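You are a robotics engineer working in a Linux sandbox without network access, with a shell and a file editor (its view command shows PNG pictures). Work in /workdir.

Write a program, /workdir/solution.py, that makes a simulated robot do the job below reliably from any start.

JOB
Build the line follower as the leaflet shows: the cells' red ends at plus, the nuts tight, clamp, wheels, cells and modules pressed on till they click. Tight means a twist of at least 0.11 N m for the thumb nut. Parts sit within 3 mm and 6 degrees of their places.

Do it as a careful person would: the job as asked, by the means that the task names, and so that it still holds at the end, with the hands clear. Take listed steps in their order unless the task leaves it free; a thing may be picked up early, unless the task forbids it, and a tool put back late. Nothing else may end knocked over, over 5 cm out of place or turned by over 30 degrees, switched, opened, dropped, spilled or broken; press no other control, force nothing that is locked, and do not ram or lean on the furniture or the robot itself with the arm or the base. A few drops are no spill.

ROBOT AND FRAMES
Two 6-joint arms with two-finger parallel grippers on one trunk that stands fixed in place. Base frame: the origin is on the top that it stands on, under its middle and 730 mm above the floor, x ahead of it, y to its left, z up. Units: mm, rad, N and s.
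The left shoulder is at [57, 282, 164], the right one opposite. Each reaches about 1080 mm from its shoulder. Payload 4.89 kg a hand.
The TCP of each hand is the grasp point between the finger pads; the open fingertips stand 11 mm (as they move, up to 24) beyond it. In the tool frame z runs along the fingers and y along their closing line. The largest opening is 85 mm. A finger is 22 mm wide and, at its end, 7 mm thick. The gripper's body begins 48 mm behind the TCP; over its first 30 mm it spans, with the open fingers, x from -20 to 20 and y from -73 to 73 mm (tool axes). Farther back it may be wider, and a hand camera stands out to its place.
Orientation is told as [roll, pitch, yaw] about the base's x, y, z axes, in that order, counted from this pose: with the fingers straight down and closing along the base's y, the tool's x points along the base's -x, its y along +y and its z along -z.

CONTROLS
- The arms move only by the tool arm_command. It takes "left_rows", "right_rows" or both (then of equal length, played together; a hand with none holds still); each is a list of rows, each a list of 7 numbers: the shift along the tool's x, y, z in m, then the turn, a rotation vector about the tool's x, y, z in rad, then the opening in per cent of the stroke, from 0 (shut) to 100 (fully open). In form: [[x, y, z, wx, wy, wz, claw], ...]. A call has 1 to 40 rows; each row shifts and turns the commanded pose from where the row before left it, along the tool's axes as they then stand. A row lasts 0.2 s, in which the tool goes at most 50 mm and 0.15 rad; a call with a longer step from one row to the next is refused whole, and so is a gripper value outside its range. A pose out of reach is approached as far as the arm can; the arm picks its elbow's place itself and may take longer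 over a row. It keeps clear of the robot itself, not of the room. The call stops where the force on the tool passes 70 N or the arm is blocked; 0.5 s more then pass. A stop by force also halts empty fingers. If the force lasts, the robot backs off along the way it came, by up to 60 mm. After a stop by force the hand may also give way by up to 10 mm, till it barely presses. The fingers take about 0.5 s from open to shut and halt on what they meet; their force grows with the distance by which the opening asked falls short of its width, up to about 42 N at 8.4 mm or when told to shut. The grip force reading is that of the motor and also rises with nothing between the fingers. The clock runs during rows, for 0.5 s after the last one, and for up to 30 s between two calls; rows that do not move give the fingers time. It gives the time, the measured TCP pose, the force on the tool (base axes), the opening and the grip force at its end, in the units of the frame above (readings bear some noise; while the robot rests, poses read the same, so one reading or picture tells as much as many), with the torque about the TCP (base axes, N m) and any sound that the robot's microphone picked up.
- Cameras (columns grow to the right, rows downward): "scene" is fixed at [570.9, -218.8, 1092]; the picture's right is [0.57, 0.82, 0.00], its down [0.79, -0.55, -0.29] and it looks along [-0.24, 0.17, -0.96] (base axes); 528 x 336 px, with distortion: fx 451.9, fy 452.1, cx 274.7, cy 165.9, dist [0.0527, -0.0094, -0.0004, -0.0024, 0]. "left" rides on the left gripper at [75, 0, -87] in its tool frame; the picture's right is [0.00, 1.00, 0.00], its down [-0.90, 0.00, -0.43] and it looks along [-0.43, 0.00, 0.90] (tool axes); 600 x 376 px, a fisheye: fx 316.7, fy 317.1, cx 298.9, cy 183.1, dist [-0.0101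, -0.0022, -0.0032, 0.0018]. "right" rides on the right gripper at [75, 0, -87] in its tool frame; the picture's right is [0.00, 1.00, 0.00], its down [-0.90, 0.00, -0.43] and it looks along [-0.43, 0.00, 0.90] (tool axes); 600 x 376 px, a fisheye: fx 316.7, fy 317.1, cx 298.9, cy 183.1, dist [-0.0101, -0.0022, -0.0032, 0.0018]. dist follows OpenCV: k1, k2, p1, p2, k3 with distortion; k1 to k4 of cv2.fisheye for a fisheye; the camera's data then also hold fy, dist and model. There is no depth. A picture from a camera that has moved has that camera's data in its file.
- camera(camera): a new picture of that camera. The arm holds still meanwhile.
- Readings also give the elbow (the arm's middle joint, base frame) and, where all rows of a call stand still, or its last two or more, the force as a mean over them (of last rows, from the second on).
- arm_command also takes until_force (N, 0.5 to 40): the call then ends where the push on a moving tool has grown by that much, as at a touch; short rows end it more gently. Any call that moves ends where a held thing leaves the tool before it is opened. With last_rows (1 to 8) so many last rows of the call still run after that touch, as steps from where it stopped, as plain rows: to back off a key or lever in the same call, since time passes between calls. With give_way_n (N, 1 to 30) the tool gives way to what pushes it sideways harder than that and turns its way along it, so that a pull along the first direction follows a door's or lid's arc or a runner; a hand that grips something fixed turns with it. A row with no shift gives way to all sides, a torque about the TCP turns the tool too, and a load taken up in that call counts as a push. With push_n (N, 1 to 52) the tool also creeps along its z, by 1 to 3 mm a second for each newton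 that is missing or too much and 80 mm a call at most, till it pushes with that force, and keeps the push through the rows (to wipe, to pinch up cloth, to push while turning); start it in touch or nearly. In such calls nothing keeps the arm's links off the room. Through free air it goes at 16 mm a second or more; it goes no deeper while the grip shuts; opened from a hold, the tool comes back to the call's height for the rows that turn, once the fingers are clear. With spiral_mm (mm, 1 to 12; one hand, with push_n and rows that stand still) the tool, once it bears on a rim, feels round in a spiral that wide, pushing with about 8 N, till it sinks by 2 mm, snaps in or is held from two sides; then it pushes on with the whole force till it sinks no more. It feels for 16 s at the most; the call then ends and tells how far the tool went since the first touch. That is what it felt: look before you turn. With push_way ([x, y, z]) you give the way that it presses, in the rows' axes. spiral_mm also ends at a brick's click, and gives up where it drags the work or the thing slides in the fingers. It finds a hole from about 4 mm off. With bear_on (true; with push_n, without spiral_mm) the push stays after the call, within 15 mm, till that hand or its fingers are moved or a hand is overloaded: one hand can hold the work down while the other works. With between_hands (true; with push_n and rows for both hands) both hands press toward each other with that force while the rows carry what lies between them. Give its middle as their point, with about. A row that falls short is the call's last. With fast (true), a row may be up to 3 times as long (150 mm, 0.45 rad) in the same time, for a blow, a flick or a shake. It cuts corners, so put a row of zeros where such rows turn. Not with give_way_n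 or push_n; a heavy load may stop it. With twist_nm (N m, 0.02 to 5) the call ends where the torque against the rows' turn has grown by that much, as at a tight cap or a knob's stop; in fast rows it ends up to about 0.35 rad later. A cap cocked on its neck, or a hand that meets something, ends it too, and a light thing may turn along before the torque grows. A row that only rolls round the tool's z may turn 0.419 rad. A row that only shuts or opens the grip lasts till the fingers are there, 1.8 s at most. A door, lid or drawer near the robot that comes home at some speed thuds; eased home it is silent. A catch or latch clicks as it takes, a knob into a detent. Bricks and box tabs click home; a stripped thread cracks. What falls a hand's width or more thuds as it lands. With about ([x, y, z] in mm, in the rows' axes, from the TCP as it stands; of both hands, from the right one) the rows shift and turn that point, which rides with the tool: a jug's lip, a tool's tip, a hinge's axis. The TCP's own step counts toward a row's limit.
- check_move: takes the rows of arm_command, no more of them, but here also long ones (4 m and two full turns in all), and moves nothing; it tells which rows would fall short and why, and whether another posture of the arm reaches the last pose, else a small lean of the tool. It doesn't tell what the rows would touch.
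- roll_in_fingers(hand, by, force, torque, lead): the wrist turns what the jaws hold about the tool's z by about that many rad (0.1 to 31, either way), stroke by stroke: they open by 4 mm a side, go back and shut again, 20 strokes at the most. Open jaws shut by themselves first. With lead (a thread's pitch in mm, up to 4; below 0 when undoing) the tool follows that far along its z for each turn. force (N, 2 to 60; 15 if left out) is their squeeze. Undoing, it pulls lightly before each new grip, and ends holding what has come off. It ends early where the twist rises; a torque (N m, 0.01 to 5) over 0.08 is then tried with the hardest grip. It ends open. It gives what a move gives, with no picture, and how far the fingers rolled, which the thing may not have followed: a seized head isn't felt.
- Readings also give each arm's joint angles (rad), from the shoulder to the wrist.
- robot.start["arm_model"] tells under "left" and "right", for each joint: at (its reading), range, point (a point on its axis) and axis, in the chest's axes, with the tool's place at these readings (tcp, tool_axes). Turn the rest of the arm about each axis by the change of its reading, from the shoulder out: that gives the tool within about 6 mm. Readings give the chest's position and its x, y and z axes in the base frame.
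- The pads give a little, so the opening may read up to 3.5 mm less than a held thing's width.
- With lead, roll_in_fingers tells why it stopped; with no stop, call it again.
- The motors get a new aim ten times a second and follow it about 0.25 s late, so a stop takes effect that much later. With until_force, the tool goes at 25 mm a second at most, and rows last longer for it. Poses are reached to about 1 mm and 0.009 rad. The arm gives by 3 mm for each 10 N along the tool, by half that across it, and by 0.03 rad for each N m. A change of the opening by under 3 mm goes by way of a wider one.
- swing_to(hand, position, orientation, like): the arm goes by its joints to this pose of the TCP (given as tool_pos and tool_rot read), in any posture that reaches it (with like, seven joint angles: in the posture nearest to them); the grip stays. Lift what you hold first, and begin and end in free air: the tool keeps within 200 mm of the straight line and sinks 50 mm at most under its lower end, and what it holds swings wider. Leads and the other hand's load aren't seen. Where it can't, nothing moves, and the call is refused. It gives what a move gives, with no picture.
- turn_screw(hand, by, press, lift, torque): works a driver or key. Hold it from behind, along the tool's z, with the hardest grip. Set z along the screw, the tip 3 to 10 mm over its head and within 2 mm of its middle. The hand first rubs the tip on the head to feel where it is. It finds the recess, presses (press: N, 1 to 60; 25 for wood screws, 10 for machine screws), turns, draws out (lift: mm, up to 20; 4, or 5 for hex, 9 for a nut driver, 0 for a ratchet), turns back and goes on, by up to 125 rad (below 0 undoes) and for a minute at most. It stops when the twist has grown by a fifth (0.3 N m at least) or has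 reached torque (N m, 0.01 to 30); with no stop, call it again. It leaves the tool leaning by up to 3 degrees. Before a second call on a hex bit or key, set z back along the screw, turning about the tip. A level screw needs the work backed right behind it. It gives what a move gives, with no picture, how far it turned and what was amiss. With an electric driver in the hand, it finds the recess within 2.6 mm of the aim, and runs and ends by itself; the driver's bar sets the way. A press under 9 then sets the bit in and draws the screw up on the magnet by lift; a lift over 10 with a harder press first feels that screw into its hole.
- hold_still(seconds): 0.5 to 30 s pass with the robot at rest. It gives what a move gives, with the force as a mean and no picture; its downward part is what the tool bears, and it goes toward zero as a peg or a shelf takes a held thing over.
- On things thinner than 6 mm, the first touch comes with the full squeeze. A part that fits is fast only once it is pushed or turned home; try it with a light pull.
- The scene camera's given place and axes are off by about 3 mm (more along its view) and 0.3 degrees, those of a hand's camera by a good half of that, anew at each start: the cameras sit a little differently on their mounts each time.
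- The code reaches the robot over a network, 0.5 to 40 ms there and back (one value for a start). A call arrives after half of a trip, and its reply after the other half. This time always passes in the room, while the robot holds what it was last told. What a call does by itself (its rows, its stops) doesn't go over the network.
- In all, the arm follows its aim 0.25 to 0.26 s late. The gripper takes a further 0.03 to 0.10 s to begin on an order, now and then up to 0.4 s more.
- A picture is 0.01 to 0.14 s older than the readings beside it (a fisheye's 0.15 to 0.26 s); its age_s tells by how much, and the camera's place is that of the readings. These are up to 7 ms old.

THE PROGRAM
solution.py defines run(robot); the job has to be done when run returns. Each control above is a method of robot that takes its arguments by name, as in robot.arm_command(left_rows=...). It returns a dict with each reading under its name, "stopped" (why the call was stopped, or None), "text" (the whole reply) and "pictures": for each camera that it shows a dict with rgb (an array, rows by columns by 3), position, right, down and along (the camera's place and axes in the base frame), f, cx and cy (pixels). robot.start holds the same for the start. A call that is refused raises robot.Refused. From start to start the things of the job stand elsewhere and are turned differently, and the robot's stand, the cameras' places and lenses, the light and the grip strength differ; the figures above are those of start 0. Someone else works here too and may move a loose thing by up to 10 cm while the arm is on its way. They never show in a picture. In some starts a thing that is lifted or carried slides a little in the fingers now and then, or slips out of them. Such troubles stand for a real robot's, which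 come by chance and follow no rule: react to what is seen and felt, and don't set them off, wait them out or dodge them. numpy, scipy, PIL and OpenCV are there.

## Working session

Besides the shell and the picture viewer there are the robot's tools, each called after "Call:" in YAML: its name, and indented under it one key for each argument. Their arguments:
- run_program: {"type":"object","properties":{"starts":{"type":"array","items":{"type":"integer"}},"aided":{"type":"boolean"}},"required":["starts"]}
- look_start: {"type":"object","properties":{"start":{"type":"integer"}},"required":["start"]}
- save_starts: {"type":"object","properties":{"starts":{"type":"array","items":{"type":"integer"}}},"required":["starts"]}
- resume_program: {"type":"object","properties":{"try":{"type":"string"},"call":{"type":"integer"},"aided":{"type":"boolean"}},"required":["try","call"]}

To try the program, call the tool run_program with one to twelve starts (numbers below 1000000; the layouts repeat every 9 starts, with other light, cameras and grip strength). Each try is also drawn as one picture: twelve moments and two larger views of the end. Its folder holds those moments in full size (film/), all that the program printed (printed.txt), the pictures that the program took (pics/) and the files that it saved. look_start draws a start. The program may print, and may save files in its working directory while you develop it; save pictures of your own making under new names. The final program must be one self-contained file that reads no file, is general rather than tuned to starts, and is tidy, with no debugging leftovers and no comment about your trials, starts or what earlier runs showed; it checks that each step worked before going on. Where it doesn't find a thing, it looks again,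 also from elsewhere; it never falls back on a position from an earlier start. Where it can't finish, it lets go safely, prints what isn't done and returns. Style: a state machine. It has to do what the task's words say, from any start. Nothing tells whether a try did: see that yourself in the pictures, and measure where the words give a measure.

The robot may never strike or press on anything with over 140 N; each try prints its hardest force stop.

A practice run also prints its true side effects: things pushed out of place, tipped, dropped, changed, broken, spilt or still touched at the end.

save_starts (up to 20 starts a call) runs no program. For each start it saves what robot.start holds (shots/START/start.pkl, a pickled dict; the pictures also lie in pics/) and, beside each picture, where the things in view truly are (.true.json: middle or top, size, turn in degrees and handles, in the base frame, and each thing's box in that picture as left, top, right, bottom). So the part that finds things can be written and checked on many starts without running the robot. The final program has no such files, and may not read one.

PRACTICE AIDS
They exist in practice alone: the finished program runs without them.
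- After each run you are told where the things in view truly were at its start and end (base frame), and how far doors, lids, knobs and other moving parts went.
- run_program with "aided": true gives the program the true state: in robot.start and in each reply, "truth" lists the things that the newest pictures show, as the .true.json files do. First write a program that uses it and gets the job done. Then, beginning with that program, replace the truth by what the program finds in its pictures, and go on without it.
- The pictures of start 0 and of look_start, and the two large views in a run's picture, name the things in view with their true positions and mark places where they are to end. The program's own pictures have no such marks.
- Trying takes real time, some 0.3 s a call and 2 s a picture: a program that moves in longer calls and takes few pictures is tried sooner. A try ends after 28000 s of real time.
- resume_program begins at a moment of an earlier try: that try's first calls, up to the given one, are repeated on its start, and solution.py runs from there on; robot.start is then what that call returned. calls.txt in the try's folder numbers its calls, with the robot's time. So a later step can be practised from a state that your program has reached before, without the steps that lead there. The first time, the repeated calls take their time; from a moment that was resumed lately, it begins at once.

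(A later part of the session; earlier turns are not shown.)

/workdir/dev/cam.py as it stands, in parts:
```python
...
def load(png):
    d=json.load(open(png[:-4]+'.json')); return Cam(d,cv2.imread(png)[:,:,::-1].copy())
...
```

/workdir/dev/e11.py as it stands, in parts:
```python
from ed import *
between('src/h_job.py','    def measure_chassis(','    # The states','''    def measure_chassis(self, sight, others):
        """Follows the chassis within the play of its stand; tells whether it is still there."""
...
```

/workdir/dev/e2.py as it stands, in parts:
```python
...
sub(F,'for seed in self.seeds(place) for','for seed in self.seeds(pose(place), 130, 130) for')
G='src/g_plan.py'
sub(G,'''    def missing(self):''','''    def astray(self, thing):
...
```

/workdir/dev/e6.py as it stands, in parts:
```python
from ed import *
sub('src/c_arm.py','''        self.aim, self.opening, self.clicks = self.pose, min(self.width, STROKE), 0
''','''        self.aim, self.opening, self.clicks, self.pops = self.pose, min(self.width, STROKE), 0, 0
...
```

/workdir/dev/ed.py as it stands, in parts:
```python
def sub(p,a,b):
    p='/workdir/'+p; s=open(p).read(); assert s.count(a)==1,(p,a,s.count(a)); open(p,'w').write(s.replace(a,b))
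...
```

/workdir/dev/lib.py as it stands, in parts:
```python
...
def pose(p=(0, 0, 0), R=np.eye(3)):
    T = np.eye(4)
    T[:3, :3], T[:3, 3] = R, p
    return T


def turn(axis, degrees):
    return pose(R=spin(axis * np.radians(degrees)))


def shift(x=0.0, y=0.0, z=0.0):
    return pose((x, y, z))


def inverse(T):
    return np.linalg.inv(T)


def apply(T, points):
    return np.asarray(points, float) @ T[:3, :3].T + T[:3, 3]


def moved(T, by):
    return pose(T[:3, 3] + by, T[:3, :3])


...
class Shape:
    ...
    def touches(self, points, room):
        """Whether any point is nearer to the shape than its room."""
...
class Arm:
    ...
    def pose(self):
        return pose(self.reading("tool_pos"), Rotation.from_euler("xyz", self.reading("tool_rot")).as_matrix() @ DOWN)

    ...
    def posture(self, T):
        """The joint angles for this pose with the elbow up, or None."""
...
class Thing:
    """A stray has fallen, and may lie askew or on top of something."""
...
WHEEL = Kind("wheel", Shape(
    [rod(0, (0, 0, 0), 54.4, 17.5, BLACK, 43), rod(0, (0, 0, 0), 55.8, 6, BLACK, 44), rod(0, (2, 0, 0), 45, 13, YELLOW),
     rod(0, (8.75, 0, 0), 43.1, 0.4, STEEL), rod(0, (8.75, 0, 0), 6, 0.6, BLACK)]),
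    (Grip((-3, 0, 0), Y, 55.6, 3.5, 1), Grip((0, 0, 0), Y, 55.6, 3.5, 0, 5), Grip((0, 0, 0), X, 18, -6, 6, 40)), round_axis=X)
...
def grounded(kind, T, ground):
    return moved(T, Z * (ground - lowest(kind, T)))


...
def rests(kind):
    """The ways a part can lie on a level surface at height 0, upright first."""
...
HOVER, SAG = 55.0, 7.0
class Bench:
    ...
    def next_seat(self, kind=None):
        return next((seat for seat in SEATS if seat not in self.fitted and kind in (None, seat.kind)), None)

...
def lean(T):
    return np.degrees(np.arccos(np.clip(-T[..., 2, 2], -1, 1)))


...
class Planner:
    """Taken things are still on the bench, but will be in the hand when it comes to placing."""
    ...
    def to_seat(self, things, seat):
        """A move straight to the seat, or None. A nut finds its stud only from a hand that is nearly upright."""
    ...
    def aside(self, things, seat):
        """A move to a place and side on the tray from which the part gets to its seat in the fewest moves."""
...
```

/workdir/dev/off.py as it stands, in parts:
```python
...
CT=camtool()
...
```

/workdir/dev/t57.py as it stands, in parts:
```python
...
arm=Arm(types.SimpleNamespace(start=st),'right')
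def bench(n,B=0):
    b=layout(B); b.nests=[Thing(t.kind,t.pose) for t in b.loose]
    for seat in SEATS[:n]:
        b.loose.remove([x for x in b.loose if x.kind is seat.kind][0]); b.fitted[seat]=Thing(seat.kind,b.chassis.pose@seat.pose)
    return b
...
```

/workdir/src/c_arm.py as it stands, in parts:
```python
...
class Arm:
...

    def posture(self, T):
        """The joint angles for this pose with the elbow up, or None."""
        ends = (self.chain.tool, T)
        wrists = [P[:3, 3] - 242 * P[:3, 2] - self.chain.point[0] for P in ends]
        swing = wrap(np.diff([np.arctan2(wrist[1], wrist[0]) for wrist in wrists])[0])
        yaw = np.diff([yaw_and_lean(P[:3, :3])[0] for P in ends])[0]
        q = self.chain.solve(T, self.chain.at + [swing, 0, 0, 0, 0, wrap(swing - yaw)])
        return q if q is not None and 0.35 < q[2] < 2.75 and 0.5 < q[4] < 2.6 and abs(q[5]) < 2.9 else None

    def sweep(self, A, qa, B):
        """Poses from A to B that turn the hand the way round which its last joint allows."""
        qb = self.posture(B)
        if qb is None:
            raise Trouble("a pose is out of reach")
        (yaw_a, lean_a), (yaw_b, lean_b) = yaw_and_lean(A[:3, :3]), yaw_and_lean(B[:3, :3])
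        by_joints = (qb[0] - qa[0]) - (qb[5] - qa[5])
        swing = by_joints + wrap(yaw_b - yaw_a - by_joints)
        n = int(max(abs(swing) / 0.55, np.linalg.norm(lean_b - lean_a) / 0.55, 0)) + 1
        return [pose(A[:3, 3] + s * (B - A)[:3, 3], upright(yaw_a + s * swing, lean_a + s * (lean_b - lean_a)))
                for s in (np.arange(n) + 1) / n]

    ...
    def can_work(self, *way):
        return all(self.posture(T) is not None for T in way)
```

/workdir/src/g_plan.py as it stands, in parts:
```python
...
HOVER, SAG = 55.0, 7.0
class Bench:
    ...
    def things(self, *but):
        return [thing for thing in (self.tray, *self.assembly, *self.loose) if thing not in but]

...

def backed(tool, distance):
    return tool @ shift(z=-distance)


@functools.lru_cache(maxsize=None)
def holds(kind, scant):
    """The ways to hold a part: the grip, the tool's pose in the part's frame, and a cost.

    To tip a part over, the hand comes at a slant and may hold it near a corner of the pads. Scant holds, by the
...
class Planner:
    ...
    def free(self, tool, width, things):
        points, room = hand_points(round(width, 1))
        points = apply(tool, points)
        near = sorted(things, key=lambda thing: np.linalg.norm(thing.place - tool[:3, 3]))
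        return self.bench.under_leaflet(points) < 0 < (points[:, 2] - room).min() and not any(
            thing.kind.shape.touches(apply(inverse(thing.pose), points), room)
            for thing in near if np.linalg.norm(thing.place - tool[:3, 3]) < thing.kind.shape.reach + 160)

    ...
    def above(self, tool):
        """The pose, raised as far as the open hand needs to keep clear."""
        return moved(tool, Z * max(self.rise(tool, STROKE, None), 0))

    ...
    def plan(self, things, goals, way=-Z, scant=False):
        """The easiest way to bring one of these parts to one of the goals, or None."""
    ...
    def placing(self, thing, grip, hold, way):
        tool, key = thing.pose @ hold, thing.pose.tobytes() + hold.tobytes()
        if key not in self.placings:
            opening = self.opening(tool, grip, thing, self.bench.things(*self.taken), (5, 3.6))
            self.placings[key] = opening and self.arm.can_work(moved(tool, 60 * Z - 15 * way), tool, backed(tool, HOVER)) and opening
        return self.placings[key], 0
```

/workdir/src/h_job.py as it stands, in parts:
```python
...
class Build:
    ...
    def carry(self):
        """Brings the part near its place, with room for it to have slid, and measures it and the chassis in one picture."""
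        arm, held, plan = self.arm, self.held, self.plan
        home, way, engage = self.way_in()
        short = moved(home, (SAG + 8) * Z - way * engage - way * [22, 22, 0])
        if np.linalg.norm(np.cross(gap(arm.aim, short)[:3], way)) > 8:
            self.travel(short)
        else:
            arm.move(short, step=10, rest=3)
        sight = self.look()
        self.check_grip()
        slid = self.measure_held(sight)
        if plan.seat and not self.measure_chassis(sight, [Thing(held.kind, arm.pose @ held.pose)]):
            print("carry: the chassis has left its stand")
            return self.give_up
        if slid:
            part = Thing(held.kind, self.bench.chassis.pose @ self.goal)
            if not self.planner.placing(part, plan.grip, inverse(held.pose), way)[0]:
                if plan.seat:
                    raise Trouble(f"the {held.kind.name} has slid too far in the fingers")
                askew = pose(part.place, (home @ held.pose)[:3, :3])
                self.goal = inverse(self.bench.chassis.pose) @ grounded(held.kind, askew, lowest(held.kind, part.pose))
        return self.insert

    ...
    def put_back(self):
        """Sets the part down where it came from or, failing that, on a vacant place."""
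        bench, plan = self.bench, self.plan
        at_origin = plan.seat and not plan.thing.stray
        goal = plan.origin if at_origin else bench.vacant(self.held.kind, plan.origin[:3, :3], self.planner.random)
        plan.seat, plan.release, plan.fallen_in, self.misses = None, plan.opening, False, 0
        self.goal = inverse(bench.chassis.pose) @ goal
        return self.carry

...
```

```bash
cd /workdir/dev; cat t57.py; ls ../runs/047_start651156/pics | tail -6; cat ../runs/047_start651156/pics/$(ls ../runs/047_start651156/pics | grep json | tail -1); cat final.py; grep -n "WHEEL\|wheel" ../src/d_kit.py; cat ed.py
```

```text
# rake plans for the stuck cases
from layout import *
import types,sys,time
st=pickle.load(open('/workdir/shots/0/start.pkl','rb'))
arm=Arm(types.SimpleNamespace(start=st),'right')
def bench(n,B=0):
    b=layout(B); b.nests=[Thing(t.kind,t.pose) for t in b.loose]
    for seat in SEATS[:n]:
        b.loose.remove([x for x in b.loose if x.kind is seat.kind][0]); b.fitted[seat]=Thing(seat.kind,b.chassis.pose@seat.pose)
    return b
def P(u,v,z,*e): return M@pose((u,v,z),Rotation.from_euler('xyz',e,degrees=True).as_matrix())
cases=[(11,0,PILLAR,P(246.2,-315,45.6,-6,-48,-122)),(11,0,PILLAR,P(246.1,-314.9,45.7,-48,5,-36)),(13,1,NUT,P(357,-236.8,57.5,0,0,0)),(13,0,NUT,P(287.9,-233,20.2,90,0,174)),
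 (13,0,NUT,P(220-59,-253+23,16,180,0,0)),(13,0,NUT,P(220-65,-253+22,16,180,0,0)),(13,0,NUT,P(220+50,-253-62,16,180,0,0)),(13,0,NUT,P(200,-301,45,0,0,0))]
for n,B,k,T in cases:
    b=bench(n,B); th=Thing(k,T,True); b.loose.append(th)
    for sb in (1,2,3):
        t=time.time(); r=Planner(arm,b,CT,sb,[th]).raking(th)
        print(k.name,np.round(apply(inverse(b.chassis.pose),th.place)),r and (np.round(apply(inverse(b.chassis.pose),r[0][:3,3]-24*Z)),np.round(b.chassis.pose[:3,:3].T@r[1])),'%.1fs'%(time.time()-t))
210_right.json
210_right.png
213_right.json
213_right.png
218_right.json
218_right.png
{"position": [196.9, -58.6, 148.6], "right": [0.4675, -0.8839, -0.0064], "down": [-0.7721, -0.4048, -0.4898], "along": [0.4304, 0.2339, -0.8718], "f": 316.7, "cx": 298.9, "cy": 183.1, "fy": 317.1, "dist": [-0.0101, -0.0022, -0.0032, 0.0018], "model": "fisheye", "age_s": 0.194}# writes the stripped program to solution.py (or the dev stub with "stub")
import build,ast,re,sys,shutil
def final():
    out=[l for l in build.text().split('\n') if not l.strip().startswith('note(') and not l.endswith('# dev')]
    s='\n'.join(out).replace('def note(*a):\n    pass\n\n\n','')
    assert 'note' not in re.findall(r'\w+',s)
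    s=re.sub(r'\n{4,}','\n\n\n',s); tree=ast.parse(s)
    # unused names
    words=re.findall(r'\w+',s)
    for n in ast.walk(tree):
        if isinstance(n,(ast.FunctionDef,ast.ClassDef)) and words.count(n.name)<2 and not n.name.startswith('__'): print('unused',n.name)
        if isinstance(n,ast.FunctionDef):
            st={x.id for x in ast.walk(n) if isinstance(x,ast.Name) and isinstance(x.ctx,ast.Store)}|{a.arg for a in n.args.args}
            ld={x.id for x in ast.walk(n) if isinstance(x,ast.Name) and isinstance(x.ctx,ast.Load)}
            for v in st-ld-{'_','self'}: print('unused',n.name,v)
    print(len(s.split('\n')),'lines; longest',max(map(len,s.split('\n'))))
    return s
if __name__=='__main__':
    open('/workdir/dev/lib.py','w').write(build.text())
    if sys.argv[1:]==['stub']: shutil.copy('/workdir/dev/stub.py','/workdir/solution.py')
    else: open('/workdir/solution.py','w').write(final())
104:WHEEL = Kind("wheel", Shape(
161:    Seat("first wheel", WHEEL, shift(-55.3, 57.8, 10.8), 9.5, 12, (1, 0, 0), probes=UP_AND_DOWN),
162:    Seat("second wheel", WHEEL, shift(55.3, 57.8, 10.7) @ turn(Z, 180), 9.5, 12, (-1, 0, 0), probes=UP_AND_DOWN),
def sub(p,a,b):
    p='/workdir/'+p; s=open(p).read(); assert s.count(a)==1,(p,a,s.count(a)); open(p,'w').write(s.replace(a,b))
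def between(p,a,b,new):
    p='/workdir/'+p; s=open(p).read(); i=s.index(a); j=s.index(b,i) if b else len(s); open(p,'w').write(s[:i]+new+s[j:])
```

```bash
cd /workdir/dev; cat layout.py; cat > t90.py <<'E'
exec(open('t57.py').read().split('cases=[')[0])
import json,glob
print(np.round(arm.chain.point,1))
for f in sorted(glob.glob('/workdir/runs/047_start651156/pics/*right.json'))[-16:]:
    d=json.load(open(f)); C=pose(d['position'],Rotation.from_matrix(np.c_[d['right'],d['down'],d['along']]).as_matrix()); T=C@inverse(CT)
    q=arm.posture(T); w=T[:3,3]-242*T[:3,2]-arm.chain.point[0]
    print(f[-14:],np.round(T[:3,3]),np.round(lean(T)),None if q is None else np.round(q,2),np.round(np.hypot(*w[:2])))
E
python t90.py; sed -n 100,112p ../src/d_kit.py
```

```text
from off import *
def layout(B=False):
    du=100*B; ch=M@shift(220+du,-252.4,28.6); b=Bench(ch)
    def add(k,u,v,R=np.eye(4)):
        T=M@shift(u+du,v,9)@R; b.loose.append(Thing(k,moved(T,Z*(9-lowest(k,T)))))
    add(MOTOR,30,-264.5); add(MOTOR,410,-264.5,turn(Y,180)); add(WHEEL,18,-159); add(WHEEL,422,-159,turn(Z,180))
    add(DECK,-90.5,-205)
    for u in (-125,-73,-21,31): add(PILLAR,u,-370)
    add(SENSOR,105,-370.5); add(SONAR,335,-370); add(DRIVER,415,-332.5); add(CONTROLLER,530,-312,turn(Z,90))
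    for u in (410,462,514,566): add(NUT,u,-385)
    add(CLAMP,530,-132); add(CELL,530,-188); add(CELL,530,-243,turn(Z,180))
    return b
[[  60.  -419.8  164. ]
 [  59.1 -281.8  164. ]
 [ 167.  -412.1  575.3]
 [ 554.2 -409.5  514.5]
 [ 553.4 -282.5  514.5]
 [ 653.4 -281.8  414.5]]
150_right.json [126. -99. 107.] 3.0 [ 0.94 -0.27  2.44  2.12  1.56  0.15] 337.0
156_right.json [ 124. -101.   52.] 2.0 [ 0.94 -0.15  2.54  2.35  1.57  0.16] 333.0
165_right.json [211. -64. 179.] 0.0 [ 0.82 -0.23  2.21  1.98  1.57  0.03] 387.0
169_right.json [236. -28. 167.] 22.0 [ 0.89  0.12  1.87  1.62  1.66 -0.25] 519.0
172_right.json [194. -32. 165.] 8.0 [ 0.99 -0.11  2.17  2.05  1.72  1.59] 420.0
176_right.json [207. -92. 160.] 12.0 [ 0.7  -0.42  2.45  2.22  1.48 -0.44] 308.0
179_right.json [260. -60. 163.] 8.0 [ 0.66 -0.12  2.15  1.94  1.46 -2.24] 423.0
182_right.json [ 204. -122.   66.] 50.0 [ 0.09 -0.11  2.58  1.86  0.91  0.71] 311.0
188_right.json [176. -92.  33.] 49.0 [0.22 0.03 2.64 2.14 0.85 0.86] 308.0
197_right.json [202. -69. 185.] 0.0 [ 0.82 -0.26  2.22  1.96  1.57  0.02] 378.0
200_right.json [220. -33. 167.] 22.0 [ 0.94  0.09  1.91  1.65  1.72 -0.4 ] 506.0
204_right.json [179. -42. 162.] 8.0 [ 1.01 -0.16  2.22  2.08  1.71  1.38] 402.0
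207_right.json [ 205. -101.  161.] 12.0 [ 0.64 -0.45  2.45  2.16  1.43 -0.71] 301.0
210_right.json [251. -57. 165.] 8.0 [ 0.7  -0.11  2.14  1.92  1.48 -2.43] 426.0
213_right.json [180. -66.  67.] 55.0 [ 1.25  0.58  2.75  4.12  2.18 -2.63] 268.0
218_right.json [221. -45.  36.] 55.0 [ 1.12  0.74  2.67  4.26  2.08 -2.73] 282.0
CLAMP = Kind("clamp", Shape(
    [box((0, 0, 0), (80, 18, 10), LIME)] + [rod(2, (k * 10, 0, 0), 6.1, 10.1, UNKNOWN) for k in BOTH]),
    (Grip((0, 0, 0), Y, 18, -1, 3), Grip((0, 0, 0), Z, 10, 0, 3, 10), Grip((0, 0, 0), X, 80, -3, 0, 30)), flips=(Z,))

WHEEL = Kind("wheel", Shape(
    [rod(0, (0, 0, 0), 54.4, 17.5, BLACK, 43), rod(0, (0, 0, 0), 55.8, 6, BLACK, 44), rod(0, (2, 0, 0), 45, 13, YELLOW),
     rod(0, (8.75, 0, 0), 43.1, 0.4, STEEL), rod(0, (8.75, 0, 0), 6, 0.6, BLACK)]),
    (Grip((-3, 0, 0), Y, 55.6, 3.5, 1), Grip((0, 0, 0), Y, 55.6, 3.5, 0, 5), Grip((0, 0, 0), X, 18, -6, 6, 40)), round_axis=X)

SENSOR = Kind("line sensor", Shape(
    [box((0, 0, 5.7), (56, 24, 1.6), GREEN), box((0, 5, -0.8), (56, 14, 11.4), BLACK),
     box((0, -7, -0.8), (56, 10, 11.4), GREEN)]
    + [rod(2, (x, -7.5, 6.5), 3.6, 0.2, WHITE) for x in (-22, -11, 0, 11, 22)]),
```

```bash
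cd /workdir/dev; cat > t91.py <<'E'
exec(open('t57.py').read().split('cases=[')[0])
def shortpose(home,way,engage): return moved(home,(SAG+8)*Z-way*engage-way*[22,22,0])
for flip in (90,-90):
  for sb in (1,2,3):
    b=bench(3); b.loose.remove([x for x in b.loose if x.kind is WHEEL][0])
    th=Thing(WHEEL,grounded(WHEEL,pose((228,-40,18))@turn(Y,flip),b.ground),True); b.loose.append(th)
    pl=Planner(arm,b,CT,sb,[th]); seat=b.next_seat(); t=time.time()
    p=pl.to_seat([th],seat) or pl.aside([th],seat)
    if not p: print(flip,sb,None); continue
    pick,home=p.origin@p.hold,p.goal@p.hold
    way,eng=(b.chassis.pose[:3,:3]@seat.way,seat.engage) if p.seat else (-Z,2)
    r=lambda q: None if q is None else np.round(q,2)
    print(flip,sb,p.seat and p.seat.name,'pick',np.round(pick[:3,3]),round(lean(pick)),r(arm.posture(pick)),'home',np.round(home[:3,3]),round(lean(home)),r(arm.posture(home)),'short',r(arm.posture(shortpose(home,way,eng))),'%.1fs'%(time.time()-t))
E
python t91.py
```

```text
90 1 first wheel pick [216. -45.  32.] 50 [ 1.16  0.62  2.65  3.97  2.13 -2.58] home [241. -27.  51.] 45 [ 1.09  0.42  2.59  3.65  2.07 -0.  ] short [1.13 0.33 2.66 3.61 2.09 0.03] 0.4s
90 2 first wheel pick [219. -44.  36.] 55 [ 1.19  0.7   2.63  4.12  2.2  -2.61] home [241. -34.  49.] 35 [0.83 0.26 2.69 3.56 1.59 0.03] short None 0.3s
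90 3 first wheel pick [218. -44.  33.] 55 [ 1.19  0.71  2.63  4.13  2.2  -2.61] home [243. -32.  51.] 35 [0.83 0.26 2.68 3.54 1.59 0.03] short [0.83 0.13 2.75 3.49 1.6  0.04] 0.4s
-90 1 None pick [222. -42.  33.] 35 [1.04 0.32 2.63 3.46 1.93 0.56] home [427.  80.  43.] 55 [0.51 0.82 1.28 1.26 1.03 0.44] short [0.51 0.8  1.27 1.23 1.03 0.44] 3.4s
-90 2 None pick [225. -41.  35.] 35 [1.04 0.31 2.62 3.45 1.92 0.55] home [435.  40.  41.] 55 [0.31 0.54 1.97 2.16 0.65 1.15] short [0.31 0.51 1.96 2.12 0.65 1.15] 3.2s
-90 3 None pick [222. -43.  34.] 45 [1.11 0.5  2.65 3.79 2.06 0.56] home [442.  53.  43.] 45 [0.49 0.73 1.38 1.44 1.14 0.48] short [0.49 0.71 1.37 1.4  1.14 0.48] 3.7s
```

```bash
cd /workdir/dev; cp -r ../src src_v4; cat > e91.py <<'E'
from ed import *
sub('src/c_arm.py','''    def posture(self, T):
        """The joint angles for this pose with the elbow up, or None."""''','''    def posture(self, T, reserve=0.05):
        """The joint angles for this pose with the elbow up, or None. Plans keep a reserve for later corrections."""''')
sub('src/c_arm.py','''        return q if q is not None and 0.35 < q[2] < 2.75 and 0.5 < q[4] < 2.6 and abs(q[5]) < 2.9 else None''',
'''        return q if q is not None and (np.abs(q[[2, 4, 5]] - (1.55, 1.55, 0)) + reserve < (1.25, 1.1, 2.95)).all() else None''')
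sub('src/c_arm.py','qb = self.posture(B)','qb = self.posture(B, reserve=0)')
sub('src/g_plan.py','''def backed(tool, distance):
    return tool @ shift(z=-distance)
''','''def backed(tool, distance):
    return tool @ shift(z=-distance)


def short_of(tool, way, engage):
    """Where the hand waits ahead of a place, with room for the part to have slid."""
    return moved(tool, (SAG + 8) * Z - way * engage - way * [22, 22, 0])
''')
sub('src/g_plan.py','''            self.placings[key] = opening and self.arm.can_work(moved(tool, 60 * Z - 15 * way), tool, backed(tool, HOVER)) and opening
        return self.placings[key], 0''','''            self.placings[key] = opening and self.can_deliver(tool, way) and opening
        return self.placings[key], 0

    def can_deliver(self, tool, way):
        return self.arm.can_work(moved(tool, 60 * Z - 15 * way), short_of(tool, way, 10), tool, backed(tool, HOVER))

    def refuge(self, held, origin, at_origin):
        """Where to set down a held part: at its origin if wished, else on a vacant place that the hand gets to."""
        vacant = [self.bench.vacant(held.kind, (turn(Z, heading) @ origin)[:3, :3], self.random)
                  for heading in (0, 45, -45, 90, -90, 135, -135, 180)]
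        for goal in [origin] * at_origin + vacant:
            tool = goal @ inverse(held.pose)
            if self.can_deliver(tool, -Z) and self.free(tool, self.arm.width, self.bench.things(self.bench.tray)):
                return goal
        return origin''')
sub('src/h_job.py','''        """Brings the part near its place, with room for it to have slid, and measures it and the chassis in one picture."""''',
'''        """Brings the part near its place, and measures it and the chassis in one picture."""''')
sub('src/h_job.py','short = moved(home, (SAG + 8) * Z - way * engage - way * [22, 22, 0])','short = short_of(home, way, engage)')
sub('src/h_job.py','''        bench, plan = self.bench, self.plan
        at_origin = plan.seat and not plan.thing.stray
        goal = plan.origin if at_origin else bench.vacant(self.held.kind, plan.origin[:3, :3], self.planner.random)
''','''        bench, plan = self.bench, self.plan
        goal = self.planner.refuge(self.held, plan.origin, bool(plan.seat) and not plan.thing.stray)
''')
E
python e91.py; python final.py; nproc; cat > t92.py <<'E'
exec(open('t57.py').read().split('cases=[')[0])
import multiprocessing as mp
def one(seed):
    rg=np.random.default_rng(seed); n=[3,4,3,4,0,1,2,5,6,7,8,12,13,17,18,19][seed%16]; B=int(rg.random()<0.25)
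    b=bench(n,B); seat=b.next_seat(); k=seat.kind; old=[x for x in b.loose if x.kind is k][0]; b.loose.remove(old)
    for _ in range(100):
        s=rg.random()**0.5; at=old.place*(1-s)+s*(b.chassis.pose@seat.pose)[:3,3]+rg.normal(0,20,3)
        R=rests(k); T=grounded(k,pose(at)@turn(Z,rg.uniform(0,360))@pose(R=R[rg.integers(len(R))][:3,:3]),b.ground)
        skin=apply(T,k.shape.skin)
        if not any(o.kind.shape.touches(apply(inverse(o.pose),skin),np.full(len(skin),1.)) for o in b.things(b.tray)): break
    th=Thing(k,T,True); b.loose.append(th); pl=Planner(arm,b,CT,1+seed%3,[th])
    p=pl.to_seat([th],seat) or pl.aside([th],seat)
    if not p: return seed,k.name,'noplan'
    pick,home=p.origin@p.hold,p.goal@p.hold
    way,eng=(b.chassis.pose[:3,:3]@seat.way,seat.engage) if p.seat else (-Z,2)
    bad=[]
    ok=lambda T: arm.posture(T,0) is not None
    if not ok(pl.above(backed(pick,HOVER))): bad.append('hover')
    b.loose.remove(th)
    if not ok(short_of(home,way,eng)): bad.append('short')
    arm.reply['right_gripper_width']=p.grip.width
    g=pl.refuge(Thing(k,inverse(p.hold)),p.origin,False)
    if g is p.origin: bad.append('refuge=origin')
    if not ok(short_of(g@p.hold,-Z,2)): bad.append('refuge')
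    b.loose.append(Thing(k,p.goal))
    if not ok(pl.above(backed(home,60))): bad.append('inspect')
    if p.seat and not ok(pl.above(backed(home,60)@shift(y=45))): bad.append('inspect2')
    return seed,k.name,' '.join(bad)
t=time.time()
with mp.Pool() as P_:
    out=[]
    for r in P_.imap_unordered(one,range(192)):
        out.append(r)
        if time.time()-t>70: break
print(len(out),[r for r in out if r[2]])
E
OMP_NUM_THREADS=1 OPENBLAS_NUM_THREADS=1 timeout 110 python t92.py; sed -i 's/for flip in (90,-90)/for flip in (90,)/' t91.py; python t91.py
```

```text
1907 lines; longest 132
2
23 [(3, 'wheel', 'inspect2'), (12, 'thumb nut', 'refuge=origin'), (8, 'cell', 'noplan')]
90 1 first wheel pick [216. -45.  32.] 50 [ 1.16  0.62  2.65  3.97  2.13 -2.58] home [241. -27.  51.] 45 [ 1.09  0.42  2.59  3.65  2.07 -0.  ] short [1.13 0.33 2.66 3.61 2.09 0.03] 0.3s
90 2 first wheel pick [220. -43.  32.] 45 [ 1.12  0.51  2.65  3.8   2.06 -2.58] home [242. -29.  48.] 49 [ 1.09  0.53  2.62  3.88  2.06 -0.05] short [ 1.12  0.45  2.69  3.86  2.08 -0.02] 0.5s
90 3 first wheel pick [218. -44.  33.] 55 [ 1.19  0.71  2.63  4.13  2.2  -2.61] home [243. -32.  51.] 35 [0.83 0.26 2.68 3.54 1.59 0.03] short [0.83 0.13 2.75 3.49 1.6  0.04] 0.4s
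```

```bash
cd /workdir; diff dev/solution_v4.py solution.py; python -c "import ast;ast.parse(open('solution.py').read())"; ls runs | tail -3; pgrep -af t92
```

```text
377,378c377,378
<     def posture(self, T):
<         """The joint angles for this pose with the elbow up, or None."""
---
>     def posture(self, T, reserve=0.05):
>         """The joint angles for this pose with the elbow up, or None. Plans keep a reserve for later corrections."""
384c384
<         return q if q is not None and 0.35 < q[2] < 2.75 and 0.5 < q[4] < 2.6 and abs(q[5]) < 2.9 else None
---
>         return q if q is not None and (np.abs(q[[2, 4, 5]] - (1.55, 1.55, 0)) + reserve < (1.25, 1.1, 2.95)).all() else None
388c388
<         qb = self.posture(B)
---
>         qb = self.posture(B, reserve=0)
1226a1227,1231
> def short_of(tool, way, engage):
>     """Where the hand waits ahead of a place, with room for the part to have slid."""
>     return moved(tool, (SAG + 8) * Z - way * engage - way * [22, 22, 0])
> 
> 
1412c1417
<             self.placings[key] = opening and self.arm.can_work(moved(tool, 60 * Z - 15 * way), tool, backed(tool, HOVER)) and opening
---
>             self.placings[key] = opening and self.can_deliver(tool, way) and opening
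1414a1420,1432
>     def can_deliver(self, tool, way):
>         return self.arm.can_work(moved(tool, 60 * Z - 15 * way), short_of(tool, way, 10), tool, backed(tool, HOVER))
> 
>     def refuge(self, held, origin, at_origin):
>         """Where to set down a held part: at its origin if wished, else on a vacant place that the hand gets to."""
>         vacant = [self.bench.vacant(held.kind, (turn(Z, heading) @ origin)[:3, :3], self.random)
>                   for heading in (0, 45, -45, 90, -90, 135, -135, 180)]
>         for goal in [origin] * at_origin + vacant:
>             tool = goal @ inverse(held.pose)
>             if self.can_deliver(tool, -Z) and self.free(tool, self.arm.width, self.bench.things(self.bench.tray)):
>                 return goal
>         return origin
> 
1679c1697
<         """Brings the part near its place, with room for it to have slid, and measures it and the chassis in one picture."""
---
>         """Brings the part near its place, and measures it and the chassis in one picture."""
1682c1700
<         short = moved(home, (SAG + 8) * Z - way * engage - way * [22, 22, 0])
---
>         short = short_of(home, way, engage)
1843,1844c1861
<         at_origin = plan.seat and not plan.thing.stray
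<         goal = plan.origin if at_origin else bench.vacant(self.held.kind, plan.origin[:3, :3], self.planner.random)
---
>         goal = self.planner.refuge(self.held, plan.origin, bool(plan.seat) and not plan.thing.stray)
047_start77150
047_start864158
047_start90138
```

```bash
cd /workdir; cp solution.py dev/solution_v5.py; python -c "
for s in (651156,5160,21161,58162,112163,205164,333165,471166,520167,699168,782169,915170): print(s,s%9,end='; ')"; ls runs | grep -E "start(5160|21161|58162|112163|205164|333165|471166|520167|699168|782169|915170)$"
```

```text
651156 6; 5160 3; 21161 2; 58162 4; 112163 5; 205164 0; 333165 3; 471166 7; 520167 3; 699168 3; 782169 6; 915170 5; 
```

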